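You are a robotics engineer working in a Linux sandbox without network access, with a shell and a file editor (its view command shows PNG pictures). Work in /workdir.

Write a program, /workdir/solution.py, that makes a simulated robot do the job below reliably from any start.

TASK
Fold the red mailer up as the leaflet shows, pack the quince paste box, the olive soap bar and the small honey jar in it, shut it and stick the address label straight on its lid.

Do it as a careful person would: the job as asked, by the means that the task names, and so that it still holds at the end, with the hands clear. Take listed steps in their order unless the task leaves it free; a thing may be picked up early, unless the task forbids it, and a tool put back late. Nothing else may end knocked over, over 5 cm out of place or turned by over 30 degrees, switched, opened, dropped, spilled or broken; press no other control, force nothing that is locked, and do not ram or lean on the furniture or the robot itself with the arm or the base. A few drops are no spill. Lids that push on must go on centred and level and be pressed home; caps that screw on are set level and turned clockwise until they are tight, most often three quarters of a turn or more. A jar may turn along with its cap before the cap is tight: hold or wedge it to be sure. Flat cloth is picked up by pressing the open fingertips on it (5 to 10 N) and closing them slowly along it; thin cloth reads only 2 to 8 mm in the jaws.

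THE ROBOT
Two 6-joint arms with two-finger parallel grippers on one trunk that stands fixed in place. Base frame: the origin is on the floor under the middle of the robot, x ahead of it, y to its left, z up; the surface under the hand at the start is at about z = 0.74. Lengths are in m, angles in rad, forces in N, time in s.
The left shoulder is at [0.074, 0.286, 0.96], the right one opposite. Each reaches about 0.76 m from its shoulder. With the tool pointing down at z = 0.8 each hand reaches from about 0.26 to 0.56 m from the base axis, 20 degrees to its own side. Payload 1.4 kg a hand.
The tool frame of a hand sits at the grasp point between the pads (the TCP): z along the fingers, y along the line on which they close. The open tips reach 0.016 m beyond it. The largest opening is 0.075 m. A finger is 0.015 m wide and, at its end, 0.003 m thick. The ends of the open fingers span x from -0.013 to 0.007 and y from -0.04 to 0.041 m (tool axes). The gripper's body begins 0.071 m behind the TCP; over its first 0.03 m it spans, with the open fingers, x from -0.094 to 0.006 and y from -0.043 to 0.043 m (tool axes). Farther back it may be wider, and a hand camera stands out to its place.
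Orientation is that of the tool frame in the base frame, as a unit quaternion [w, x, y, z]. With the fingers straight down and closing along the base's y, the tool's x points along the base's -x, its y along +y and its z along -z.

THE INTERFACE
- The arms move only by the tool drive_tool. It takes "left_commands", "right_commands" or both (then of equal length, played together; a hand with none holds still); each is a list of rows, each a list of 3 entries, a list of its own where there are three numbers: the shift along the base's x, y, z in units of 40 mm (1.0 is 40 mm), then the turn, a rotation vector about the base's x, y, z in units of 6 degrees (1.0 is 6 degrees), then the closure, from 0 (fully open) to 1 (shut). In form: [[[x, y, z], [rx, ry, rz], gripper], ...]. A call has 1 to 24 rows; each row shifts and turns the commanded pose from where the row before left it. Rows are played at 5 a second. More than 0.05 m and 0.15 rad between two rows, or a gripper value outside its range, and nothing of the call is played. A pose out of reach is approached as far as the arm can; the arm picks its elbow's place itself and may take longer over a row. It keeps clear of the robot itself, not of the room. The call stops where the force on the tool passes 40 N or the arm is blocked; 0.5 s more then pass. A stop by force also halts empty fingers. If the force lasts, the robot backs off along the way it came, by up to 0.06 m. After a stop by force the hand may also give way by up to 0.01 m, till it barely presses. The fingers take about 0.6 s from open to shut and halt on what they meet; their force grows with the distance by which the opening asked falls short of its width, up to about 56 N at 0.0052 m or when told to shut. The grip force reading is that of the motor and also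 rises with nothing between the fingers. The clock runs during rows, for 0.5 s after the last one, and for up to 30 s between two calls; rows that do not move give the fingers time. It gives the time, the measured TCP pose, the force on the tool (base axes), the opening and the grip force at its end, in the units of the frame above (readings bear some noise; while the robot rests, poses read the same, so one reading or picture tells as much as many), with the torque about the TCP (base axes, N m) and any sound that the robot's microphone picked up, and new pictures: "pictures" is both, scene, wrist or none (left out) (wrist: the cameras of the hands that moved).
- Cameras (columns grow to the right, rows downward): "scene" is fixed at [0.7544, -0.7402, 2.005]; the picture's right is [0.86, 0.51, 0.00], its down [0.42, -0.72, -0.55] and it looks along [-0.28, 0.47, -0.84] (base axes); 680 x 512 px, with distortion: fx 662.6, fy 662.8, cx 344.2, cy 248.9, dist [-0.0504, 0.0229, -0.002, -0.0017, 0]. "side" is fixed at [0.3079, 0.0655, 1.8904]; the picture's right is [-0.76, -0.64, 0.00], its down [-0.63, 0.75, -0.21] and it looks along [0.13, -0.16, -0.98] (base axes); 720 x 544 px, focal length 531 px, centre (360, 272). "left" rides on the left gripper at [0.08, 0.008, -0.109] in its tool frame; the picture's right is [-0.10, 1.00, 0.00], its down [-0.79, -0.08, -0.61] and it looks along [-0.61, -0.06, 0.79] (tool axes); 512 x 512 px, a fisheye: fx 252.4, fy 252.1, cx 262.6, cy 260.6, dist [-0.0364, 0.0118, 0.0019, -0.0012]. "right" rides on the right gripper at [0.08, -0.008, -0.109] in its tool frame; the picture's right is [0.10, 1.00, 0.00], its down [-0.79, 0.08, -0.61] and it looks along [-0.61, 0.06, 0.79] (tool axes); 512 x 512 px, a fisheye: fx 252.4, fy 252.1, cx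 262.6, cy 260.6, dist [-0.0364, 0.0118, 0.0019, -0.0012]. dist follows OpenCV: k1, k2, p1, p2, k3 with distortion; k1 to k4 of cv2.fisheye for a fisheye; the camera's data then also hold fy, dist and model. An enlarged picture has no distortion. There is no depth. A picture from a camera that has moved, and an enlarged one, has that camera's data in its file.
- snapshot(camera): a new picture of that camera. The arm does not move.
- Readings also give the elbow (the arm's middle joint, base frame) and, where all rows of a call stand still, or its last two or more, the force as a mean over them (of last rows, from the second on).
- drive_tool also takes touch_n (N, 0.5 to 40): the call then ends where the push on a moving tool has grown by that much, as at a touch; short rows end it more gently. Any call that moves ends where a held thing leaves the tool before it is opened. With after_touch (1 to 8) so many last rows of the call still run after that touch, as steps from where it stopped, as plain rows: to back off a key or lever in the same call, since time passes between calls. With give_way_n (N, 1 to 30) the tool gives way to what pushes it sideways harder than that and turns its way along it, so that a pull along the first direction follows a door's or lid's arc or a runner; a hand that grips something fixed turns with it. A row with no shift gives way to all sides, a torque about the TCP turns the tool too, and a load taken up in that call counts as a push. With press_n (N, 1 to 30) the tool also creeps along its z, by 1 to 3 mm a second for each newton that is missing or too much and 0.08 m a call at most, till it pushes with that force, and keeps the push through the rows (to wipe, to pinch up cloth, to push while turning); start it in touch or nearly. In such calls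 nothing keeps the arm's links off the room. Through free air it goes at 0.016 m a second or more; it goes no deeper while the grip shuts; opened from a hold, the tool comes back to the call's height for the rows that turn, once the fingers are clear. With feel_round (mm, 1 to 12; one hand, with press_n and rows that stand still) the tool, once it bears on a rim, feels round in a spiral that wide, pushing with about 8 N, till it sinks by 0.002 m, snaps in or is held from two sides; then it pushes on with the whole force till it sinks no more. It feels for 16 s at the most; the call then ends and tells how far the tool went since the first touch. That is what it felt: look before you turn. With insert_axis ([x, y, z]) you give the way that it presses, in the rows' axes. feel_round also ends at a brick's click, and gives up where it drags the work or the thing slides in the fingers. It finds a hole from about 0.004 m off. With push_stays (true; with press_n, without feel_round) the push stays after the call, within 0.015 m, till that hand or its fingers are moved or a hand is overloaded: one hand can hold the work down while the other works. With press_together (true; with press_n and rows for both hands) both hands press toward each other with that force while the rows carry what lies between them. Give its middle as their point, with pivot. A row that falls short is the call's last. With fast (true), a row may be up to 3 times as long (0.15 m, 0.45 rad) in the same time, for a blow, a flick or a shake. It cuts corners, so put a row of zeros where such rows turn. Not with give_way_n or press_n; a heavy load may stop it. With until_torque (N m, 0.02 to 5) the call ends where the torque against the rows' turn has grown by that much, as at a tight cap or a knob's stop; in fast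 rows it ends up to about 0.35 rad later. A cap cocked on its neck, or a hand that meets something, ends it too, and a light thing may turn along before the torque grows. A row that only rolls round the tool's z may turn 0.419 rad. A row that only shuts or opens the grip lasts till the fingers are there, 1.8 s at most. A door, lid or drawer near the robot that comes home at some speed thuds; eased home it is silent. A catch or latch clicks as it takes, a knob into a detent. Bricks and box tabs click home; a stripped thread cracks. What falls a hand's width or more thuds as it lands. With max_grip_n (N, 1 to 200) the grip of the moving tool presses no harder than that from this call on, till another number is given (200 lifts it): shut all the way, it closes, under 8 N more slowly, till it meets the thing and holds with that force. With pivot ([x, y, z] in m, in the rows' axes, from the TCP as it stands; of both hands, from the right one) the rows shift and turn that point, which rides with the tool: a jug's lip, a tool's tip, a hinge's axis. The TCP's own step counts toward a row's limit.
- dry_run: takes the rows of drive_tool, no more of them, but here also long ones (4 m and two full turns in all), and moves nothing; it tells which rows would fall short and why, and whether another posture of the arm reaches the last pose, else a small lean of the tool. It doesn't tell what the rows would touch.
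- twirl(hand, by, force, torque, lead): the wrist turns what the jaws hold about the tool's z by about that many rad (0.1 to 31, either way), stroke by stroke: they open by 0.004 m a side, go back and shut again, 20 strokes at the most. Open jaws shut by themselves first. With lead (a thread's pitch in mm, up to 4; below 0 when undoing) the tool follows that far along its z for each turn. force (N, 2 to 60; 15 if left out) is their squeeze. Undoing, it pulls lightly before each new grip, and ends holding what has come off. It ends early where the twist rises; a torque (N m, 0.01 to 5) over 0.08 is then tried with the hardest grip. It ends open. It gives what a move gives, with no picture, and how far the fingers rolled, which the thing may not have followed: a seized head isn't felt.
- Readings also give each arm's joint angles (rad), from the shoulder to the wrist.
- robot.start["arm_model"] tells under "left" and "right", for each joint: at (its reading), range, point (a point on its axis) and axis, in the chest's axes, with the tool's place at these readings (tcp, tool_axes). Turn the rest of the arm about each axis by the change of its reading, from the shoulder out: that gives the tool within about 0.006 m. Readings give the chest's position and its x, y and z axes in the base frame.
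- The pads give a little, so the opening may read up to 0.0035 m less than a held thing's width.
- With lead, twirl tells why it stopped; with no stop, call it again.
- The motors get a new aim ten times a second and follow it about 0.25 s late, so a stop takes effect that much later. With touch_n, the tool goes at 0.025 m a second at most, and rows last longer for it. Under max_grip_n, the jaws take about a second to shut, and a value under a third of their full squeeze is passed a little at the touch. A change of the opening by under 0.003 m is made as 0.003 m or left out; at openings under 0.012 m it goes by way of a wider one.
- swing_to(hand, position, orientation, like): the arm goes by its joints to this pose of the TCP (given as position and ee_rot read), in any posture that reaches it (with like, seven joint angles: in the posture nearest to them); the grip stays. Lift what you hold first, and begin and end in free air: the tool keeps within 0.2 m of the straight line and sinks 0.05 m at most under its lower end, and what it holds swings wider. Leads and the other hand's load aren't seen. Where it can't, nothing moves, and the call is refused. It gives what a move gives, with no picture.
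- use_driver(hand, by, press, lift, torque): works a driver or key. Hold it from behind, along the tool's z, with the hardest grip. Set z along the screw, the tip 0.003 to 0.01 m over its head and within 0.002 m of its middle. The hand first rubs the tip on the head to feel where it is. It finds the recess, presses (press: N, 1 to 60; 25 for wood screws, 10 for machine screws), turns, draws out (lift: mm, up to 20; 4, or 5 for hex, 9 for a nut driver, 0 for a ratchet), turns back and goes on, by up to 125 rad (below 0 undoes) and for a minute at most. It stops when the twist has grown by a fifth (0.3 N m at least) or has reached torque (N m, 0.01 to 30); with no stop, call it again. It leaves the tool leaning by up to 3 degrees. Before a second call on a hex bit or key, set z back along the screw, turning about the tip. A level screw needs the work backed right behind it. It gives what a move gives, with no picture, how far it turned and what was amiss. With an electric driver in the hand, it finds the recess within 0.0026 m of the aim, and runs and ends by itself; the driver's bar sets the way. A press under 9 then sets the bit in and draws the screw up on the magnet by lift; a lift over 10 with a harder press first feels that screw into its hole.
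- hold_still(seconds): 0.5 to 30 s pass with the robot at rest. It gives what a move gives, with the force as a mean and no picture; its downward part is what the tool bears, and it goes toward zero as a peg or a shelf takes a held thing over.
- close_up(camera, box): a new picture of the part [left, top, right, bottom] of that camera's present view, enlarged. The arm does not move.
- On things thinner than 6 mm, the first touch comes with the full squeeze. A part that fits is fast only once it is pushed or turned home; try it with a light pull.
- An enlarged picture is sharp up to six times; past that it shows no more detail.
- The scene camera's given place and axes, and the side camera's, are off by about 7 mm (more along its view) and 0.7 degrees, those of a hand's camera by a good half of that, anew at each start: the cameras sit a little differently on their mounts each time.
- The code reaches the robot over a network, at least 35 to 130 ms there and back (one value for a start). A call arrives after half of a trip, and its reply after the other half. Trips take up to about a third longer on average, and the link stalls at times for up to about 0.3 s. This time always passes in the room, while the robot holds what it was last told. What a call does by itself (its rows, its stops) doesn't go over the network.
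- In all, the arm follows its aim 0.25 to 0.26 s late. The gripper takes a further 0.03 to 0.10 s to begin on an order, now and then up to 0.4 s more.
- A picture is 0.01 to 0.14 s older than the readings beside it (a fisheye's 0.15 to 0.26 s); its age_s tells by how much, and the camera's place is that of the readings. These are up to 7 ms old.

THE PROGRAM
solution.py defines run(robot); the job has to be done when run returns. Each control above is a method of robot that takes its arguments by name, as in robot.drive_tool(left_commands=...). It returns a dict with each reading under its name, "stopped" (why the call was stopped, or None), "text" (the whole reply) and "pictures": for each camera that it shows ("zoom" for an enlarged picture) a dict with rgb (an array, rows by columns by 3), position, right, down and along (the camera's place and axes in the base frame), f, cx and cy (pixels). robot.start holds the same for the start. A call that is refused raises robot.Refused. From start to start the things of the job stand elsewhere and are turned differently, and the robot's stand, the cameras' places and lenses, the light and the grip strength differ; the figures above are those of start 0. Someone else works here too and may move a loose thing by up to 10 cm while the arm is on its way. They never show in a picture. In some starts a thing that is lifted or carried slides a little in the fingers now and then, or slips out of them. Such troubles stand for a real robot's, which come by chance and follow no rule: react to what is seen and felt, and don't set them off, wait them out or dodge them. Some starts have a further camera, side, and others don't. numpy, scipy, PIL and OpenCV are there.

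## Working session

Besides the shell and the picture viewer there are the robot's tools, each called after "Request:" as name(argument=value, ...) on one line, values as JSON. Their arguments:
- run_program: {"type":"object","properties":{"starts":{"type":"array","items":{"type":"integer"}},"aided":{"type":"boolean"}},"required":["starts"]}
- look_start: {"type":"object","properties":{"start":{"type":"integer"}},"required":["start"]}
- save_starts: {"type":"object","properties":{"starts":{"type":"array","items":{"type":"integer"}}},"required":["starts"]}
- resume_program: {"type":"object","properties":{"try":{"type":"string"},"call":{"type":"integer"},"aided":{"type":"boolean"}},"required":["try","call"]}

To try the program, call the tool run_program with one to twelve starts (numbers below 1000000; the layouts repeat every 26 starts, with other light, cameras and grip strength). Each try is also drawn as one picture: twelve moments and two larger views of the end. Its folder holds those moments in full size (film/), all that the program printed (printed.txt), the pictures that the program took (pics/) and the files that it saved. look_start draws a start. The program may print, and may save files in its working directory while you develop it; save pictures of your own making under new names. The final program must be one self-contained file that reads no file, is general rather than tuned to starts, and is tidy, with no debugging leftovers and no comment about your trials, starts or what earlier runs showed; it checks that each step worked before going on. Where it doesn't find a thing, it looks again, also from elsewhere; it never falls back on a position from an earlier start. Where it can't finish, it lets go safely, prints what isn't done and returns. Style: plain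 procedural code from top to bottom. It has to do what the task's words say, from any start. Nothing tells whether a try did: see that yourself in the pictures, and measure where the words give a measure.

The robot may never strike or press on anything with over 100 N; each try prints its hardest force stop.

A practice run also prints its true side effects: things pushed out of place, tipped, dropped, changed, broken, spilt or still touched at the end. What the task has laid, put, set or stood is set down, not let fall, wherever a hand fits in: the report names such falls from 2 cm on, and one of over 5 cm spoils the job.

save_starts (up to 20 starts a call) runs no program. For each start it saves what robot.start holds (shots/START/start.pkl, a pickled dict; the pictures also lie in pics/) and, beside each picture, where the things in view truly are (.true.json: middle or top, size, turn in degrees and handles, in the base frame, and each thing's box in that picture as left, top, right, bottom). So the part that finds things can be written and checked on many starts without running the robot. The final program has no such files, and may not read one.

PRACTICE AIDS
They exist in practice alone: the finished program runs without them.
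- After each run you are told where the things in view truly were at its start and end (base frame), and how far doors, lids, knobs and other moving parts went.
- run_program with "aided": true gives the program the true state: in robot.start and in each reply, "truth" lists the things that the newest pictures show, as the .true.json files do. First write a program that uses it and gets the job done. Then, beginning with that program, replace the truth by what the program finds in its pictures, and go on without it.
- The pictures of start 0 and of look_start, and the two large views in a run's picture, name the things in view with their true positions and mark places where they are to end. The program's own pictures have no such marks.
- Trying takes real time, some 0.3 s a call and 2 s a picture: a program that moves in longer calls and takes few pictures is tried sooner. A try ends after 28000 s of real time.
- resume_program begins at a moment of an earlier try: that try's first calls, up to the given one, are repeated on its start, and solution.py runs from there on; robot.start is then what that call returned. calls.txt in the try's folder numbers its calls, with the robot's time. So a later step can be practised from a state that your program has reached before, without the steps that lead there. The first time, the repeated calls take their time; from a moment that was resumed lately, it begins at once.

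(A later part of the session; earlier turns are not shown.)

```bash
cd /workdir; cat src/e_fold.py
```

```text
# ---------------------------------------------------------------- keeping track of the mailer

def angle(name):
    return S['mailer'][SLOT[name]]


def lookout(hand):
    """The way point from which a hand looks at the mailer, clear of the other arm."""
    R, middle = down(35 * OUT[hand], 25), spot(*MIDDLE / 2)
    for aside in 0.2, 0.24, 0.28, 0.32:
        eye = vec(np.clip(middle[0] - 0.17, 0.22, 0.33), np.clip(middle[1], -0.05, 0.15) - aside * OUT[hand], 1.09)
        point = way_point(eye - R @ (EYE - TIP), R, 0)
        if not S['holder'] or clearance(hand, reach(hand, point['p'], R)) > 0.05:
            break
    return point


def measure_mailer(views, expected, slots, wide=False):
    """Fits the mailer's state to views, first by its outline and then by its edges. The creases in slots may have any angle."""
    steps = np.r_[0.02, 0.02, 5, [8.0 * (slot in slots) for slot in SLOT.values()]]
    spread = np.r_[0.01, 0.01, 3, [10 if slot in slots else 4 if abs(expected[slot]) > 3 else 0.5 for slot in SLOT.values()]]
    outline = outline_score(views)
    score = lambda state: outline(state) - len(views) * np.abs(state - expected)[3:].sum() / 2
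    shifts = [(x, y, yaw) for x in (-0.07, 0, 0.07) for y in (-0.07, 0, 0.07) for yaw in (-25, 0, 25)] if wide else [(0, 0, 0)]
    state = max((climb(score, np.r_[expected[:3] + shift, expected[3:]], steps * (np.arange(len(steps)) < 3), 2) for shift in shifts),
                key=lambda result: result[1])[0]
    fit = None
    for _ in range(2):
        before = state
        for group in [[slot] for slot in slots] + [pair for pair in CHAINS if wide and set(pair) <= set(slots)]:
            trials = np.array(list(product(*(np.r_[state[slot], expected[slot], -45:125:15] for slot in group))))
            states = np.tile(state, (len(trials), 1))
            states[:, group] = trials
            state = max(states, key=score)
        if fit is None or np.abs(state - before).max() > 12:
            fit = fit_mailer(views, climb(score, state, steps, 3)[0], spread)
            state, outline = fit['state'], outline_score(fit['views'])
    return fit


def observe(expected=None, upset=False, closer=None):
    """Looks at the mailer with the free hands. expected tells the creases that were worked on, and their likely angles."""
    hands = ['left'] if S['carried'] else [hand for hand in HANDS if hand != S['holder']]
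    state = S['mailer'].copy()
    slots = [SLOT[name] for name in expected or {}]
    state[slots] = list((expected or {}).values())
    for wide in upset, True, True:
        views = []
        for points in [closer] * bool(closer) + [{hand: lookout(hand) for hand in hands}]:
            go_to(points, rest=2)
            views += [photograph(hand) for hand in points]
        fit = measure_mailer(views, np.r_[search_blank(views)[:3], state[3:]] if wide and angle('back') < 45 else state, slots, wide)
        stow(*hands)
        if fit['fitting'] > 40 * len(hands) and fit['share'] > 0.55:
            S['mailer'] = fit['state']
            return
        slots = [slot for slot in SLOT.values() if abs(state[slot]) > 3 or slot in slots] if wide else slots
    raise Trouble('the mailer is not in the shape that it should have')


def withdraw(hand):
    """Lets go, but not of the label, draws the hand back the way that it points and puts it away."""
    p, R = tip(hand), pose(hand)[1]
    opening = min(75, width(hand) / MM + 15 * (width(hand) > 0.001))
    follow({hand: [way_point(p, R, None if S['carried'] == LABEL else closure(opening), 0 * Z)]}, rest=3, max_grip_n=200)
    if hand == 'left' and angle('back') > 45 and wrap(S['mailer'][2]) > -45 and (p - spot(0, 60)) @ way(0, 1) < 0:
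        follow({hand: round_the_lid()[::-1][int(p[2] > 0.88):]}, speed=0.18, rest=0)
    else:
        for point in p - 0.06 * R[:, 2], vec(*(p - 0.08 * R[:, 2])[:2], 0.97):
            if p[2] < 0.96 and margin(hand, point, R) > 1:
                move(hand, point, rest=0)
    stow(hand)


def back_off():
    """Puts back what is carried and takes the hands away from the work: the holding one last, unless it bars the other's way."""
    hands = sorted(HANDS, key=lambda hand: hand == S['holder'])
    for _ in range(8):
        try:
            if S['carried'] in GOODS:
                put_back()
            while hands:
                withdraw(hands[0])
                hands.pop(0)
            S['holder'] = None
            return
        except Balked:
            hands.reverse()
    raise Trouble('the hands do not come free')


def persist(what, done, step, *arguments, creases=(), tries=6):
    """Repeats a step, which works on these creases, till it shows to be done."""
    for _ in range(tries):
        if done():
            return
        try:
            step(*arguments)
        except Balked:
            back_off()
            observe({name: angle(name) for name in creases}, upset=True)
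    if not done():
        raise Trouble(what)


# ---------------------------------------------------------------- laying the flat blank ready

# Points of the blank's rim (mm) at which a finger can push it round, with the way into the card there.
CATCHES = [((205, -56.2), (0, 1)), ((180, -57.7), (0, 1)), ((128, 158), (-0.82, 0.57)), ((140.3, 195), (-1, 0)), ((82, 266), (-1, 0)),
           ((-180, 57.7), (0, -1)), ((-205, 56.2), (0, -1)), ((-151.5, -88), (1, 0)), ((112, -121), (0, 1))]


def stroke(hand, point, inward, spin, pinned):
    """As much of the way of a finger that pushes the blank round its middle as the arm can go, and its worth.

    The finger scrapes the table, where it would dig in if it went away from its arm."""
    pivot, path, worth = spot(*MIDDLE), [], 0
    holder = reach(OTHER[hand], pivot, *outward(OTHER[hand], pivot, 30))
    ahead = np.sign(spin) * cross(Z, point - pivot)
    for degrees in np.linspace(0, spin, int(abs(spin) / 7) + 2) if (point - 0.02 * inward)[0] > 0.345 else ():
        p, onward = pivot + about(Z, degrees) @ (point - 0.004 * inward - pivot), about(Z, degrees) @ unit(ahead)
        R, at = outward(hand, p)
        q, drawn = reach(hand, p, R, at), -onward[:2] @ heading(azimuth(hand, p))
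        if p[0] < 0.27 or distance(hand, p) > 0.63 or q is None or drawn < -0.3:
            break
        if pinned and (holder is None or clearance(hand, q, holder) < 0.025):
            break
        path.append(way_point(p, R, 1, (4 + 3 * drawn) * onward - (4 + 2 * drawn) * Z, at))
        worth += (ahead @ inward) * (1 + 0.8 * R[2, 0]) * (degrees != 0)
    return worth, hand, path, inward


def turn_blank(spin, pinned):
    """One hand pushes the blank's rim round; the other pins its middle, or it drifts."""
    pivot, mirror = spot(*MIDDLE), vec(np.sign(spin), 1, 1)
    spin = np.sign(spin) * min(abs(spin), 70 if pinned else 18)
    worth, hand, path, inward = max((stroke(hand, spot(*vec(*point, 0) * mirror), way(*vec(*inward, 0) * mirror), spin, pinned)
                                     for hand in HANDS for point, inward in CATCHES), key=lambda option: option[0])
    if not worth:
        if pinned:
            return turn_blank(spin, False)
        raise Trouble('the blank cannot be turned')
    R, at = outward(OTHER[hand], pivot, 30)
    if pinned:
        press_on(OTHER[hand], pivot + 0.003 * Z, R, 2, at)
    press_on(hand, path[0]['p'] - 0.024 * inward, path[0]['R'], 3, path[0]['at'])
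    follow({hand: path}, speed=0.08)
    follow({hand: [way_point(tip(hand) + 0.01 * Z, push=0 * Z), way_point(tip(hand) + 0.07 * Z)]}, rest=0)
    if pinned:
        follow({OTHER[hand]: [way_point(push=0 * Z, at=at), way_point(pivot + 0.07 * Z, at=at)]}, rest=0)
    S['mailer'][2] += 0.85 * wrap(bearing(path[-1]['p'] - pivot) - bearing(path[0]['p'] - pivot))
    S['mailer'][:2] += (pivot - spot(*MIDDLE))[:2]


def blank_offset():
    """How far the blank's middle has to move, and how far the blank has to turn."""
    return vec(*S['stages']['flat'], TABLE) + MIDDLE * MM - spot(*MIDDLE), wrap(-S['mailer'][2])


def blank_ready(slack):
    shift, spin = blank_offset()
    return np.linalg.norm(shift) < 0.015 * slack and abs(spin) < 6 * slack


def move_blank():
    shift, spin = blank_offset()
    if np.linalg.norm(shift) > 0.03 or abs(spin) < 6:
        shift *= min(1, 0.12 / np.linalg.norm(shift))
        slide('left' if spot(*MIDDLE)[1] + shift[1] / 2 > 0 else 'right', spot(*MIDDLE) + 0.003 * Z, shift)
        S['mailer'][:2] += shift[:2]
    else:
        stuck, S['spin'] = abs(spin - S['spin']) < min(8, abs(spin) / 2), spin
        turn_blank(spin, not stuck)
    observe()


# ---------------------------------------------------------------- the front and back walls

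def lift_edge(hand, hinge, out, length, R):
    """Gives a flat flap a first bend: one finger pins its crease, the other takes its edge and rolls it up."""
    side, axis, opening = np.sign(R[:, 1] @ out), cross(out, Z), length + 0.01
    inner = corner(np.degrees(np.arcsin(-R[2, 0]))) - side * (opening / 2 + 0.0015) * Y
    pin = hinge - 0.0065 * out + 0.003 * Z
    travel(hand, pin + 0.05 * Z, about(axis, -2.3) @ R, closure(opening / MM), inner)
    move(hand, pin + 0.008 * Z, at=inner, speed=0.1)
    settle(hand)
    follow({hand: [way_point(pin, at=inner)] + [way_point(push=-press * Z, at=inner + side * 0.008 * Y) for press in (2, 5, 20)]},
           speed=0.02)
    inner = inner + side * 0.0025 * Y
    move(hand, pin, grip=1, at=inner, rest=3, max_grip_n=9)
    caught = width(hand) > length - 0.012
    if caught:
        follow({hand: [way_point(pin, about(axis, degrees) @ R, push=-20 * Z, at=inner) for degrees in (10, 25, 38)]})
        caught = width(hand) > length - 0.012
        follow({hand: [way_point(pin, about(axis, 16) @ R, push=-20 * Z, at=inner)]}, speed=0.15, rest=0)
    move(hand, pin + 0.002 * Z, push=0 * Z, at=inner)
    follow({hand: [way_point(grip=0, at=inner), way_point(pin + 0.02 * Z, at=inner), way_point(pin + 0.06 * Z, R, at=inner)]},
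           max_grip_n=200, rest=0)
    return caught


def on_wall(end, x, radius, degrees, roll, moment=0.0):
    """The fingers on the outside of the back (end 1) or front (end -1) wall, so far from its crease."""
    c, s = heading(degrees)
    p = spot(x, end * (61.5 + radius * c + 4.5 * s), max(4, 1.5 + radius * s - 4.5 * c))
    return way_point(p, held(0, 0, -end * roll), 1, way(0, -end * s, c) * moment / (radius * MM))


def overbend(hand, end, x, roll, top):
    """Presses a wall far past upright and keeps it there, so that it springs back to upright."""
    degrees = top - 6
    for _ in range(6):
        follow({hand: [on_wall(end, x, 52, degrees, roll, 0.75)]}, speed=0.08, rest=5)
        off = tip(hand) - spot(x, end * 61.5, 1.5)
        now = bearing((off @ way(0, end), off[2])) + np.degrees(0.0045 / np.hypot(off @ way(0, end), off[2]))
        degrees = min(degrees + 0.7 * max(0, top - now % 360), top + 25)


def under_tuck(back, lid, tuck, depth, roll, push=0.0):
    """The fingers under the tuck flap, so far in from its edge, with the creases up to there at these angles."""
    normal = heading(back + lid + tuck + 90)
    y, z = (61.5, 1.5) + 63 * heading(back) + 119.7 * heading(back + lid) + (55.7 - depth) * heading(back + lid + tuck) - 4.5 * normal
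    return way_point(spot(0, y, max(z, 4)), held(0, 0, -roll), 1, way(0, *normal) * push)


def bend_front():
    caught = lift_edge('right', spot(-30, -61.5), way(0, -1), 0.063, held(0, 22))
    observe({'front': 16 * caught})


def bend_tuck():
    caught = lift_edge('left', spot(0, 244.3), way(0, 1), 0.0557, held(0))
    observe({'tuck': 14 * caught})


def prepare_blank():
    """Keeps the flat blank near its place, and gives the flaps at its two ends a first bend."""
    if not blank_ready(1 + (angle('front') > 5)):
        move_blank()
    elif angle('front') < 10:
        bend_front()
    else:
        bend_tuck()


def raise_back_wall():
    """The right hand holds the base; the left lifts the lid by the tuck flap, then gets at the wall under it."""
    wall = lambda *values: on_wall(1, 0, *values)
    press_on('right', spot(0, -42, 5), held(0, 0, 52), 16)
    if angle('back') < 20:
        travel('left', spot(0, 315, 50), held(0, 0, -45), 1)
        follow({'left': [wall(250, 3, 45)]}, speed=0.15, rest=0)
        follow({'left': [wall(248, 0, 45), wall(230, 0, 45)]}, speed=0.05, rest=0)
        follow({'left': [under_tuck(*values) for values in ((5, 5, 20, 14, 52, 0.5), (15, 13, 22, 28, 60, 1), (35, 28, 20, 28, 60, 1.5),
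                                                            (55, 43, 20, 28, 60, 2), (68, 53, 20, 28, 55, 2))]})
        follow({'left': [under_tuck(55, 43, 20, 28, 60), under_tuck(35, 28, 20, 28, 65), under_tuck(20, 15, 18, 28, 65)]},
               speed=0.2, rest=0)
    else:
        travel('left', spot(0, 320, 60), held(0, 0, -65), 1)
    follow({'left': [wall(130, 16, 65)]}, speed=0.2, rest=0)
    follow({'left': [wall(52, *values) for values in ((18, 65), (40, 65, 0.15), (65, 60, 0.25), (90, 50, 0.35), (110, 42, 0.5),
                                                      (130, 35, 0.6))]}, speed=0.1, rest=0)
    overbend('left', 1, 0, 30, 166)
    follow({'left': [wall(52, 115, 40), wall(52, 90, 50), wall(52, 60, 60), wall(100, 40, 60),
                     way_point(spot(-40, 220, 110), held(0, 10, -45))]}, speed=0.15, rest=0)
    follow({'right': [way_point(push=0 * Z), way_point(spot(0, -42, 35)), way_point(spot(0, -110, 100))]}, rest=0)
    stow(*HANDS)
    observe({'back': 97, 'lid': -7, 'left back ear': -43, 'right back ear': -43})


def round_the_lid():
    """The left hand's way from behind the upright lid to over the base."""
    return [way_point(spot(-150, 170, 210), held(0, 25, -10), 1), way_point(spot(-150, -25, 210), held(0, 25, 10)),
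            way_point(spot(-50, -25, 110))]


def raise_front_wall():
    if angle('front') < 6:
        return bend_front()
    x = 25 + np.clip((S['stages']['flat'][0] - S['mailer'][0]) / MM + 5, 0, 35)
    wall = lambda *values: on_wall(-1, x, *values)
    follow({'left': round_the_lid() + [way_point(spot(x - 75, -20, 70))]}, speed=0.22, rest=0)
    press_on('left', spot(x - 75, 20, 3), held(0, 25, 12), 16, corner(25), 0.027)
    S['holder'] = 'left'
    travel('right', spot(x, -140, 50), held(0, 0, 45), 1)
    follow({'right': [wall(75, 10, 45)]}, speed=0.15, rest=0)
    follow({'right': [wall(73, 0, 45), wall(54, 0, 45)]}, speed=0.05, rest=0)
    follow({'right': [wall(52, *values) for values in ((20, 50, 0.1), (40, 55, 0.15), (65, 55, 0.25), (90, 55, 0.3), (110, 55, 0.4),
                                                       (130, 55, 0.45))]}, speed=0.1, rest=0)
    overbend('right', -1, x, 50, 170)
    follow({'right': [wall(52, 120, 50), wall(52, 90, 50), wall(60, 60, 45), wall(100, 60, 45)]}, speed=0.15, rest=0)
    follow({'left': [way_point(push=0 * Z), way_point(spot(x - 75, 10, 25))] + round_the_lid()[::-1]}, speed=0.18, rest=0)
    S['holder'] = None
    stow(*HANDS)
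    observe({'front': 96, 'left front ear': -44, 'right front ear': -44})


def lies_at(stage):
    return np.linalg.norm(S['mailer'][:2] - S['stages'][stage]) < 0.016 and abs(wrap(S['mailer'][2] + 90)) < 7


def carry(stage):
    """Takes the mailer by its front wall and slides it to its place for a stage, with the lid away from the robot."""
    let_go_of_base()
    on_front = lambda z, opening: way_point(spot(0, -61.5 - 31.5 * heading(angle('front'))[0], z), held(0, 15), closure(opening))
    if wrap(S['mailer'][2]) > -45:
        follow({'left': round_the_lid()}, speed=0.22, rest=0)
    go_to({'left': on_front(100, 40)})
    follow({'left': [on_front(33, 40)]}, speed=0.1)
    settle('left')
    move('left', grip=1, max_grip_n=15, rest=3)
    if not 0.0012 < width('left') < 0.007:
        raise Balked('the front wall is not in the fingers')
    start, path = S['mailer'][:3].copy(), []
    change = vec(*S['stages'][stage] - start[:2], wrap(-90 - start[2]))
    S['mailer'][SLOT['front']] = 90
    for share in np.linspace(0, 1, 10)[1:]:
        S['mailer'][:3] = start + share * change
        path.append(on_front(33, 0))
    follow({'left': path}, speed=0.12)
    settle('left')
    follow({'left': [on_front(33, 30)]}, max_grip_n=200)
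    follow({'left': [on_front(120, 30)]}, rest=0)
    observe()


# ---------------------------------------------------------------- the ears and the side walls
# s is measured from the mailer's middle out to the side of the hand in question.

def at_side(hand, s, y, z):
    return spot(OUT[hand] * s, y, z)


def side_way(hand, v):
    return way(OUT[hand] * v[0], v[1], v[2])


def mirrored(hand, yaw=0, lean=0, roll=0):
    return held(90 + OUT[hand] * yaw, lean, OUT[hand] * roll)


def on_base(hand, z, press=0.0, s=57, y=-6):
    return way_point(at_side(hand, s, y, z), mirrored(hand, -22, 26, 10), 1, -press * Z, corner(26))


def let_go_of_base():
    hand, S['holder'] = S['holder'], None
    if hand:
        follow({hand: [on_base(hand, 5), on_base(hand, 40, y=-8), on_base(hand, 110, s=62, y=-20), on_base(hand, 130, s=170, y=-25)]},
               speed=0.15, rest=0)
        stow(hand)


def hold_base(hand):
    """Presses the base to the table with this hand, and sees where that has left the mailer."""
    if S['holder'] and (S['holder'] != hand or np.linalg.norm(tip(hand, corner(26)) - on_base(hand, 5)['p']) > 0.01):
        let_go_of_base()
        observe()
    if not S['holder']:
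        go_to({hand: on_base(hand, 110, s=62, y=-20)})
        follow({hand: [on_base(hand, 50, y=-8)]})
        settle(hand, within=0.002)
        follow({hand: touch_down(on_base(hand, 3)['p'], 16, corner(26))})
        S['holder'] = hand
        observe()


def bend_inner_wall(hand):
    let_go_of_base()
    caught = lift_edge(hand, at_side(hand, 168, -5, 0), way(OUT[hand], 0), 0.0603, mirrored(hand, 0, 30))
    travel(hand, at_side(hand, 200, -20, 120), mirrored(hand, 0, 20, 10), 1)
    observe({hand + ' inner': 14 * caught})


def on_ear(hand, end, degrees, attitude, push=0.0, off=0.0):
    """The fingers on the outside of a back (end 1) or front (end -1) ear that is turned in by so much."""
    c, s = heading(np.clip(angle('back' if end > 0 else 'front'), 80, 90))
    up, inward = vec(0, end * c, s), vec(0, -end * s, c)
    c, s = heading(degrees)
    normal, height, radius = inward * c - X * s, np.interp(degrees, (25, 80), (18, 25)), np.interp(degrees, (25, 80), (43, 37))
    p = vec(95, end * 61.5, 1.5) + height * up + radius * (X * c + inward * s) - (off + 6) * normal
    return way_point(at_side(hand, *p), mirrored(hand, *attitude), 1, side_way(hand, normal) * push)


def ears(hand):
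    return hand + ' front ear', hand + ' back ear'


def ears_in(hand):
    return min(map(angle, ears(hand))) > 65


def look_at_ears(hand):
    """Measures a side's ears, also from over them: from the side alone, one that stands out is red on red."""
    points = [gaze(at_side(hand, 95, 10, 40), mirrored(hand, 0, lean, 12), 0.22) for lean in (20, 30)]
    point = max(points, key=lambda point: min(10, margin(hand, point['p'], point['R'])))
    observe(dict(zip(ears(hand), (92, 85))), closer={hand: point})


def fold_ears(hand):
    """Sweeps the ears of one side in, each far past square."""
    hold_base(OTHER[hand])
    front, back = (lambda *values, **options: on_ear(hand, -1, *values, **options),
                   lambda *values, **options: on_ear(hand, 1, *values, **options))
    free = lambda s, y, z, attitude: way_point(at_side(hand, s, y, z), mirrored(hand, *attitude), 1, 0 * Z)
    if angle(hand + ' front ear') <= 65:
        go_to({hand: free(135, -128, 95, (-42, 0, 45))})
        follow({hand: [free(120, -128, 20, (-42, 0, 45))]})
        settle(hand, within=0.002)
        follow({hand: [front(-30, (-45, 0, 45)), front(-5, (-45, 0, 43)),
                       front(25, (-42, 0, 40), 0.3), front(60, (-25, 0, 40), 0.5), front(90, (-15, 3, 42), 1),
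                       front(120, (-10, 5, 37), 1), front(150, (-8, 6, 33), 1)]}, rest=12)
        follow({hand: [front(120, (-10, 5, 37)), front(90, (-12, 5, 42), off=8), free(135, -15, 50, (-8, 8, 42))]}, speed=0.18, rest=0)
    if angle(hand + ' back ear') <= 65:
        go_to({hand: free(175, 0, 70, (-5, 15, 45))})
        follow({hand: [free(185, 126, 70, (-5, 24, 50)), free(122, 127, 21, (-5, 22, 50))]}, speed=0.18)
        settle(hand, within=0.002)
        follow({hand: [back(-30, (-5, 16, 48)), back(-5, (-2, 13, 46)), back(25, (-2, 8, 42), 0.3), back(60, (-12, 3, 42), 0.5),
                       back(90, (-25, 0, 43), 1), back(120, (-40, 3, 42), 1), back(159, (-52, 5, 42), 1)]}, rest=12)
        follow({hand: [back(120, (-40, 0, 42)), back(90, (-25, 0, 45), off=8), free(135, 5, 60, (-20, 5, 42))]}, speed=0.18, rest=0)
    follow({hand: [free(200, 0, 95, (0, 15, 45))]}, speed=0.18, rest=0)
    look_at_ears(hand)


def seat_back_ear(hand):
    """Draws the back wall upright by its ear, which stands too high for the side wall otherwise."""
    at = lambda y, z, opening, push=0 * Z: way_point(at_side(hand, 95, y, z), mirrored(hand, 0, 30, 5), closure(opening), push)
    go_to({hand: at(10, 100, 45)})
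    follow({hand: [at(30, 65, 45), at(30, 40, 45)]}, speed=0.1, rest=0)
    follow({hand: [at(30, 40, 0)]}, rest=3, max_grip_n=6)
    follow({hand: [at(24, 29, 0, way(0, -1, -4))]}, speed=0.04, rest=4)
    follow({hand: [at(24, 29, 45)]}, speed=0.05, rest=2, max_grip_n=200)
    follow({hand: [at(10, 100, 45)]}, speed=0.15, rest=0)


def fork(hand, s, z, opening, lean, roll, push=(0, 0)):
    """The hand over a side wall, placed by its inner finger."""
    return way_point(at_side(hand, s, -3, z), mirrored(hand, 0, lean, roll), closure(opening), side_way(hand, (push[0], 0, push[1])),
                     corner(lean) + OUT[hand] * opening / 2 * MM * Y)


def on_inner_wall(outer, curl, radius, off):
    """A point (s, z) off the back of the inner wall, and the way to push there; curl is its angle to the outer wall."""
    top, normal = np.interp(curl, (0, 45, 130, 180), (0, 10, 85, 95)), heading(outer + curl + 90)
    return (98.3, 1.5) + 63 * heading(outer) + 6.7 * heading(outer + top) + radius * heading(outer + curl) - off * normal, normal


def straddle(hand, outer, curl, radius, height):
    """One finger curls the inner wall over while the other keeps the outer wall up.

    Pushed near its crease and drawn away from it, the wall bends at the first of its two creases, as it has to."""
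    p, normal = on_inner_wall(outer, curl, radius, 2.5)
    gap = (98.3, 1.5) + height * heading(outer) - 3 * heading(outer + 90) - p
    push = (45 + curl) / radius
    support = max(0, (170 - push * (p - (98.3, 1.5)) @ heading(outer + curl)) / height)
    return fork(hand, *p, np.linalg.norm(gap), 28, np.clip(-bearing(gap), 6, 58),
                push * (normal + 0.3 * heading(outer + curl)) + support * heading(outer + 90))


def roll_side(hand):
    """Gets under the side flap, raises it and rolls the inner wall over the ears."""
    go_to({hand: fork(hand, 250, 50, 0, 15, 45)})
    follow({hand: [fork(hand, 243, 12, 0, 15, 45)]}, speed=0.15, rest=0)
    follow({hand: [fork(hand, 241, 4, 0, 15, 45), fork(hand, 220, 4, 0, 15, 45)]}, speed=0.05, rest=0)
    path = []
    for outer, curl, radius, opening, roll, push in ((8, 20, 48, 0, 50, 0.5), (25, 28, 38, 0, 55, 1.2), (45, 32, 30, 0, 55, 1.3),
                                                     (65, 33, 24, 0, 50, 1.5), (66, 33, 24, 52, 50, 1.5)):
        p, normal = on_inner_wall(outer, curl, radius, 4.5)
        path.append(fork(hand, *p, opening, 25, roll, push * normal))
    follow({hand: path[:-1]}, rest=0)
    lag = 0 * Z
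    for point in path[-1:] + [straddle(hand, *values) for values in ((82, 36, 23, 45), (92, 48, 22, 45), (92, 72, 23, 42), (92, 98, 26, 40),
                                                                     (91, 124, 31, 37), (89, 150, 36, 33), (89, 168, 38, 29))]:
        follow({hand: [{**point, 'p': point['p'] + lag}]}, speed=0.07, late=True)
        lag = np.clip(lag - 0.7 * (tip(hand, point['at']) - point['p']), -0.015, 0.015)


def lock_side(hand):
    """Pinches the foot of the double wall a little tighter each time, so that the tabs find their slots, and presses it home."""
    def on_top(z, opening, press=0):
        return way_point(at_side(hand, 93, 0, z), mirrored(hand, 0, 28), closure(opening), -press * Z, corner(28))

    def work(path, rest=1):
        paths = {hand: path, OTHER[hand]: [on_base(OTHER[hand], 5, 9)]}
        try:
            follow(paths, speed=0.05, rest=rest)
        except Balked:
            follow(paths, speed=0.03, rest=rest)

    work([fork(hand, 68, z, 34, 28, 4, (0, -press)) for z, press in ((36, 0), (17, 0), (10, 0), (5, 0), (5, 3), (5, 8))], 2)
    approach = [fork(hand, 70, 5, 32, 28, 4)]
    for _ in range(3):
        work(approach + [fork(hand, 86, 5, 16, 28, -2)])
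        for opening in 12, 11.4, 10.9, 10.4, 9.9, 9.4, 0:
            work([way_point(grip=closure(opening))], 3)
            if width(hand) < 0.006:
                raise Balked('the side wall is not in the fingers')
            work([way_point(grip=closure(16))])
        work([fork(hand, 87, 20, 15, 28, 0), on_top(30, 26), on_top(85, 26), on_top(80, 0)], 3)
        work([on_top(67, 0), on_top(67, 0, 20)], 3)
        if S['clicks']:
            break
        approach = [on_top(67, 0), on_top(85, 0), on_top(85, 30), on_top(20, 30)]
    follow({hand: [on_top(67, 0), on_top(110, 0)]}, speed=0.1, rest=0)
    travel(hand, at_side(hand, 200, -25, 130), mirrored(hand, 0, 20, 10))


def locked(hand):
    """Whether the wall's tabs were heard to click, and the wall is seen to stand."""
    if hand not in S['locked'] and S['clicks'] and angle(hand + ' outer') > 80:
        S['locked'].append(hand)
        S['clicks'] = 0
        for name in 'front', 'back', *ears(hand):
            S['mailer'][SLOT[name]] = 90
    return hand in S['locked']


def fold_side(hand):
    outer = angle(hand + ' outer')
    if outer < 8 and angle(hand + ' top') + angle(hand + ' inner') < 7:
        return bend_inner_wall(hand)
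    if not S['locked']:
        carry('ears')
    hold_base(OTHER[hand])
    if outer < 20:
        look_at_ears(hand)
        persist(f'the {hand} ears do not stay in', lambda: ears_in(hand), fold_ears, hand, creases=ears(hand))
        hold_base(OTHER[hand])
    if not S['locked'] and outer < 8:
        seat_back_ear(hand)
    S['clicks'] = 0
    roll_side(hand)
    lock_side(hand)
    let_go_of_base()
    observe({hand + ' outer': 90, hand + ' top': 92, hand + ' inner': 88})
```

```bash
cd /workdir; cat src/f_shut.py src/h_run.py
```

```text
# ---------------------------------------------------------------- packing

def slot_of(name):
    x, y, yaw = GOODS[name]['slot']
    return vec(*spot(x, y)[:2], S['mailer'][2] + yaw)


def look_inside(name):
    """Notes whether a thing lies in the box, looking from one side and if need be from another."""
    for attitude in held(0, 10), held(40, 15, 10), held(70, 25):
        if name not in S['packed']:
            travel('left', at_side('left', 120, -40, 170), held(0, 10), 0)
            go_to({'left': gaze(spot(0, -20), attitude, 0.28)}, rest=2)
            if seek(photograph('left'), name, spot(0, 0), 0.085, 3) is not None:
                S['packed'].append(name)
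    stow('left')


def pack(name):
    """Carries a thing in from the side, under the height of the lid, and sets it down in its slot."""
    hand, (x, y, _) = THINGS[name]['hand'], GOODS[name]['slot']
    if name not in S['things']:
        look_inside(name)
        return name in S['packed'] or find(name)
    lean = pick_up(name, [GOODS[name]['lean']])
    if lean is None:
        park(name)
        return stow(hand)
    del S['things'][name]
    over = lambda p, height, opening=0: grasp_point(name, vec(*p[:2], slot_of(name)[2]), lean, height, opening)
    gate, rim = at_side(hand, 225, -35, 0), spot(x, min(y, 0) - 10)
    follow({hand: [way_point(tip(hand) + 0.075 * Z)]}, rest=0, carrying=True)
    follow({hand: route(hand, over(gate, 105)) + [over(rim, 105)]}, speed=0.15, rest=0, carrying=True)
    if not holds(name):
        raise Balked(f'the {name} has slipped')
    follow({hand: [over(slot_of(name), 63), over(slot_of(name), 33)]}, speed=0.08, rest=0, carrying=True)
    set_down(name, slot_of(name), lean, 3)
    follow({hand: [over(rim, 105, 55), over(gate, 105, 55)]}, speed=0.15, rest=0)
    observe()


# ---------------------------------------------------------------- shutting the lid
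# gape is the lid's angle from shut.

HINGE = vec(0, 62.5, 64.5)


def gape():
    return 180 - angle('back') - angle('lid')


def lid_axes(gape):
    """The way along the lid from its hinge, and its inner normal."""
    return vec(0, *heading(180 - gape)), vec(0, *heading(270 - gape))


def wing_axes(gape, wing, up, out):
    """A point of a wing, so far from the lid's hinge and from its own crease; the ways along and out from the crease; its normal."""
    (along, inner), (c, s) = lid_axes(gape), heading(wing)
    return HINGE + 87 * X + up * along + out * (c * X + s * inner), along, c * X + s * inner, c * inner - s * X


def on_rim(hand, s, z, press=0.0):
    return way_point(at_side(hand, s, -28, z), mirrored(hand, 0, 18, 55), closure(40), -press * Z, corner(18) + OUT[hand] * 0.02 * Y)


def let_go_of_rim():
    hand, S['holder'] = S['holder'], None
    if hand:
        follow({hand: [on_rim(hand, 82, 61), on_rim(hand, 82, 75), on_rim(hand, 86, 95), on_rim(hand, 170, 110)]}, speed=0.1, rest=0)
        stow(hand)


def hold_rim(hand):
    """Holds the box down with the open jaws astride a side wall."""
    if S['holder'] != hand:
        if S['holder']:
            let_go_of_rim()
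            observe()
        go_to({hand: on_rim(hand, 150, 110)})
        follow({hand: [on_rim(hand, 90, 95), on_rim(hand, 86, 66), on_rim(hand, 82, 60), on_rim(hand, 82, 60, 16)]}, speed=0.1)
        S['holder'] = hand
        observe({'lid': angle('lid')})


def on_wing(hand, gape, wing, opening, back=0.0, moment=0.0):
    """The jaws on both faces of a wing, or drawn back from there."""
    p, along, out, normal = wing_axes(gape, wing, 82, 38)
    axis = heading(50) @ (along, out)
    R = tool_axes(side_way(hand, -axis), side_way(hand, normal))
    R = R @ about(Z, 180 * (R[:, 0] @ side_way(hand, out) < 0))
    return way_point(at_side(hand, *p + back * axis), R, closure(opening), 0 * Z,
                     twist=moment * cross(side_way(hand, out), side_way(hand, normal)))


def pinch(hand, open_point, shut_point):
    follow({hand: [open_point]}, speed=0.1)
    follow({hand: [shut_point]}, rest=3)
    if not 0.001 < width(hand) < 0.007:
        raise Balked('the flap is not in the fingers')


def crease_wing(hand):
    hold_rim(OTHER[hand])
    now = gape(), angle(hand + ' wing')
    go_to({hand: on_wing(hand, *now, 55, 50)})
    pinch(hand, on_wing(hand, *now, 55), on_wing(hand, *now, 0))
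    follow({hand: [on_wing(hand, 88, wing, 0, 0, 0.2) for wing in (15, 30, 50, 70, 90, 110, 122, 130) if wing > now[1]]},
           speed=0.18, rest=15)
    follow({hand: [on_wing(hand, 88, wing, 0) for wing in (110, 90, 74)]}, speed=0.18, rest=0)
    follow({hand: [on_wing(hand, 88, 72, 30), on_wing(hand, 88, 70, 30, 50), on_wing(hand, 88, 55, 30, 70)]}, speed=0.15, rest=0)
    observe({hand + ' wing': 72, 'lid': -5})


def on_tuck(gape, tuck, opening, back=0.0, moment=0.0, press=0.0):
    """The right hand's jaws on both faces of the tuck flap, or drawn back from there."""
    out, normal = lid_axes(gape - tuck)
    axis = heading(38) @ (out, X)
    R = tool_axes(way(*-axis), way(*normal))
    R = R @ about(Z, 180 * (R[:, 0] @ way(*heading(-52) @ (out, X)) > 0))
    return way_point(spot(*HINGE + 119.7 * lid_axes(gape)[0] + 36 * out + 15 * X + back * axis), R, closure(opening), -press * Z,
                     twist=moment * way(1, 0))


def crease_tuck():
    """Bends the tuck flap far over, then brings the lid forward by it."""
    hold_rim('left')
    now = gape(), angle('tuck')
    go_to({'right': on_tuck(*now, 55, 50)})
    pinch('right', on_tuck(*now, 55), on_tuck(*now, 0))
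    follow({'right': [on_tuck(gape, tuck, 0, moment=0.25) for gape, tuck in ((98, 25), (101, 45), (105, 68), (110, 90), (116, 110))
                      if tuck > now[1]]}, speed=0.15, rest=15)
    follow({'right': [on_tuck(100, 80, 0), on_tuck(88, 62, 0)]}, speed=0.15, rest=0)
    let_go_of_rim()
    follow({'right': [on_tuck(78, 60, 0, press=2), on_tuck(66, 58, 0, press=4)]}, rest=12)
    follow({'right': [on_tuck(77, 60, 0), on_tuck(78, 60, 40), on_tuck(78, 60, 40, 70)]}, speed=0.15, rest=0)
    stow('right')
    observe({'tuck': 60, 'lid': 7})


def astride_wing(hand, gape, wing, push=0.0, press=0.0, off=0.0, up=0.0):
    """The open jaws astride the edge between lid and wing: one finger on the lid, the other on the wing."""
    (c, s), (u, v) = heading(np.interp(gape, (25, 80), (10, 60))), heading(np.interp(gape, (40, 80), (44, 55)))
    (p, along, _, normal), inner = wing_axes(gape, wing, 85, 39 * v), lid_axes(gape)[1]
    R = tool_axes(side_way(hand, -c * (v * X - u * inner) - s * along), side_way(hand, u * X + v * inner))
    R = R @ about(Z, 180 * (R[:, 0] @ side_way(hand, along) < 0))
    return way_point(at_side(hand, *p - 1.5 * normal + off * X - up * inner), R, closure(40), side_way(hand, press * inner - push * X),
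                     TIP + np.sign(R[:, 1] @ side_way(hand, X)) * 0.02 * Y)


def enter_wings():
    """Both hands squeeze the wings in and bring the lid down till they are well inside the side walls."""
    both = lambda *steps: {hand: [astride_wing(hand, *step) for step in steps] for hand in HANDS}
    start = gape()
    go_to({hand: astride_wing(hand, start, 74, off=45, up=8) for hand in HANDS})
    follow(both((start, 74, 0, 0, 8, 8), (start, 74, 0, 0.3, 2)), speed=0.08)
    follow(both((start, 96, 2.5, 0.5)), speed=0.06, rest=3)
    follow(both(*[(gape, 96, 2.5, 1.5) for gape in np.linspace(start, 45, 4)[1:]]), speed=0.06, rest=3)
    follow(both((35, 96, 2.5, 2), (24, 94, 2.5, 2.5)), speed=0.06, rest=3)
    follow(both((24, 90, 0, 2.5)), rest=25)
    follow(both((35, 90, 0, 0, 5, 5), (40, 90, 0, 0, 45, 40)), speed=0.1, rest=0)
    S['mailer'][:2] += way(0, -0.02)[:2]
    stow(*HANDS)
    observe({'lid': 38, 'left wing': 87, 'right wing': 87})


def behind_box(y=70, z=52, push=0.0, x=10):
    return way_point(spot(x, y, z), held(180, 50, 5), 1, way(0, -push), corner(38))


def astride_tuck(gape, tuck, out, opening, off=0.0, push=0.0, x=-8):
    """One finger on the tuck flap, pushing toward the lid's hinge, the other over the lid."""
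    along, normal = lid_axes(gape - tuck)
    p = HINGE + 119.7 * lid_axes(gape)[0] + out * along - (2 + off) * normal + x * X
    return way_point(spot(*p), held(0, 28, 30), closure(opening), way(*push * unit(HINGE + x * X - p)), corner(28) - opening / 2 * MM * Y)


def on_lid(gape, opening, roll, press=0.0, up=0.0):
    along, inner = lid_axes(gape)
    return way_point(spot(*HINGE + 92 * along - (1.5 + up) * inner - 8 * X), held(0, 28, roll), closure(opening), way(*press * inner),
                     corner(28) + opening / 2 * MM * Y)


def shut_lid():
    """With the right hand behind the box, the left steers the tuck flap in behind the front wall and presses the lid home."""
    start, tuck, lag = gape(), angle('tuck'), 0 * Z
    go_to({'right': behind_box(100, 100, x=150)})
    follow({'right': [behind_box(90, 70), behind_box(80), behind_box(71)]}, speed=0.1)
    go_to({'left': astride_tuck(start, tuck, 36, 48, 40, x=-140)})
    follow({'left': [astride_tuck(start, tuck, 36, 48, 35), astride_tuck(start, tuck, 36, 48, 8)]})
    stop, origin = behind_box(), S['mailer'][:2].copy()
    for *shape, push in ((start - 4, 66, 37, 48, 0.5), (43, 78, 37, 46, 1.5), (40, 90, 36, 44, 2.5), (38, 101, 35, 41, 3),
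                         (35, 111, 33, 38, 3.5), (33, 114, 32, 36, 3.5), (26, 114, 32, 36, 3.5), (20, 113, 32, 36, 3.5),
                         (16, 112, 32, 36, 3.5)):
        point = astride_tuck(*shape, push=push)
        follow({'left': [{**point, 'p': point['p'] + lag}], 'right': [{**stop, 'push': way(0, -push)}]}, speed=0.06)
        lag = np.clip(lag - 0.7 * (tip('left', point['at']) - point['p']), -0.02, 0.02)
        S['mailer'][:2] = origin + (tip('right', stop['at']) - stop['p']) @ way(0, 1) * way(0, 1)[:2]
    follow({'left': [on_lid(16, 40, 20, 2), on_lid(15, 52, 3, 2.5)], 'right': [behind_box(), behind_box(85)]}, speed=0.06)
    follow({'left': [on_lid(8, 60, 3, 4)], 'right': [behind_box(95, 90)]}, speed=0.06)
    follow({'left': [on_lid(0, 70, 3, 6), on_lid(0, 70, 3, 14)]}, speed=0.06, rest=25)
    follow({'left': [on_lid(0, 70, 3), on_lid(0, 70, 3, 0, 70)], 'right': [behind_box(100, 130, x=100)]}, speed=0.1, rest=0)
    stow(*HANDS)
    observe({'lid': 90, 'tuck': 88})
    if gape() < 14:
        S['mailer'][SLOT['lid']] = 180 - angle('back')


# ---------------------------------------------------------------- the job

def clear_the_table():
    if not S['rounds']:
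        calibrate(9)
    for name in THINGS:
        find(name)
        stand_by(THINGS[name]['hand'])
    plan_stages()
    for name in GOODS:
        persist(f'the {name} stays in the way', lambda: not in_the_way(name, S['things'][name]), park, name)
        stow(THINGS[name]['hand'])
    observe()


def raise_walls():
    ready = lambda: angle('back') > 20 or blank_ready(2) and angle('front') >= 10 and angle('tuck') > 8
    persist('the blank does not come to lie ready', ready, prepare_blank, creases=('front', 'tuck'), tries=30)
    persist('the back wall does not stand', lambda: angle('back') > 80, raise_back_wall, creases=('back', 'lid'))
    persist('the front wall does not stand', lambda: angle('front') > 80, raise_front_wall, creases=('front',))


def turn_in_ears():
    persist('the mailer does not turn round', lambda: lies_at('ears'), carry, 'ears')
    for hand in HANDS:
        persist(f'the {hand} flap does not come off the table', lambda: angle(hand + ' inner') > 7, bend_inner_wall, hand,
                creases=(hand + ' inner',), tries=10)
    for hand in 'right', 'left':
        persist(f'the {hand} ears do not stay in', lambda: ears_in(hand), fold_ears, hand, creases=ears(hand))


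def lock_sides():
    for hand, stage in ('left', 'wall'), ('right', 'shut'):
        persist(f'the {hand} wall does not lock', lambda: locked(hand), fold_side, hand,
                creases=(hand + ' outer', hand + ' top', hand + ' inner'))
        persist('the box does not come to its place', lambda: lies_at(stage), carry, stage)


def pack_goods():
    S['stages'] = dict(shut=S['stages']['shut'])
    for name in GOODS:
        persist(f'the {name} is not in the box', lambda: name in S['packed'], pack, name, tries=10)


def shut_box():
    persist('the box does not come to its place', lambda: gape() < 70 or lies_at('shut'), carry, 'shut')
    for hand in HANDS:
        persist(f'the {hand} wing does not stay bent', lambda: angle(hand + ' wing') > 55, crease_wing, hand, creases=(hand + ' wing',))
    persist('the tuck flap does not stay bent', lambda: angle('tuck') > 45, crease_tuck, creases=('tuck', 'lid'))
    persist('the wings do not go in', lambda: gape() < 62, enter_wings, creases=('lid', 'left wing', 'right wing'))
    persist('the lid does not shut', lambda: gape() < 5, shut_lid, creases=('tuck', 'lid'))


def stick_label():
    persist('the label is not on the lid', lambda: S['stuck'] is not None, put_label_on, tries=7)
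    if abs(S['stuck'][2]) > 8:
        raise Trouble('the label is not straight')


def carry_out(stage):
    """Does a stage of the job; held up between two steps, it takes the hands away and goes on."""
    for _ in range(3):
        try:
            return stage()
        except Balked:
            back_off()
    raise Trouble('the arms are held up again and again')


def give_up():
    """Leaves nothing in the hands, and the hands clear of the work."""
    try:
        if S['carried'] == LABEL:
            point = S['taken'][0]
            go_to({'right': {**point, 'p': point['p'] + 0.08 * Z}})
            follow({'right': [point, way_point(grip=closure(20))]}, speed=0.05, rest=3)
            S['carried'] = None
        back_off()
    except (Trouble, Balked, S['robot'].Refused):
        print('The hands could not be taken away.')


def run(robot):
    begin(robot)
    to_do = {clear_the_table: 'making room', raise_walls: 'the front and back walls', turn_in_ears: 'the ears',
             lock_sides: 'the side walls', pack_goods: 'packing', shut_box: 'shutting the lid', stick_label: 'the label'}
    try:
        for stage in list(to_do):
            carry_out(stage)
            del to_do[stage]
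    except (Trouble, robot.Refused) as trouble:
        give_up()
        print(f'Stopped, as {trouble}. Not done: {", ".join(to_do.values())}.')
        return
    print('The mailer is folded, packed, shut and labelled.')
```

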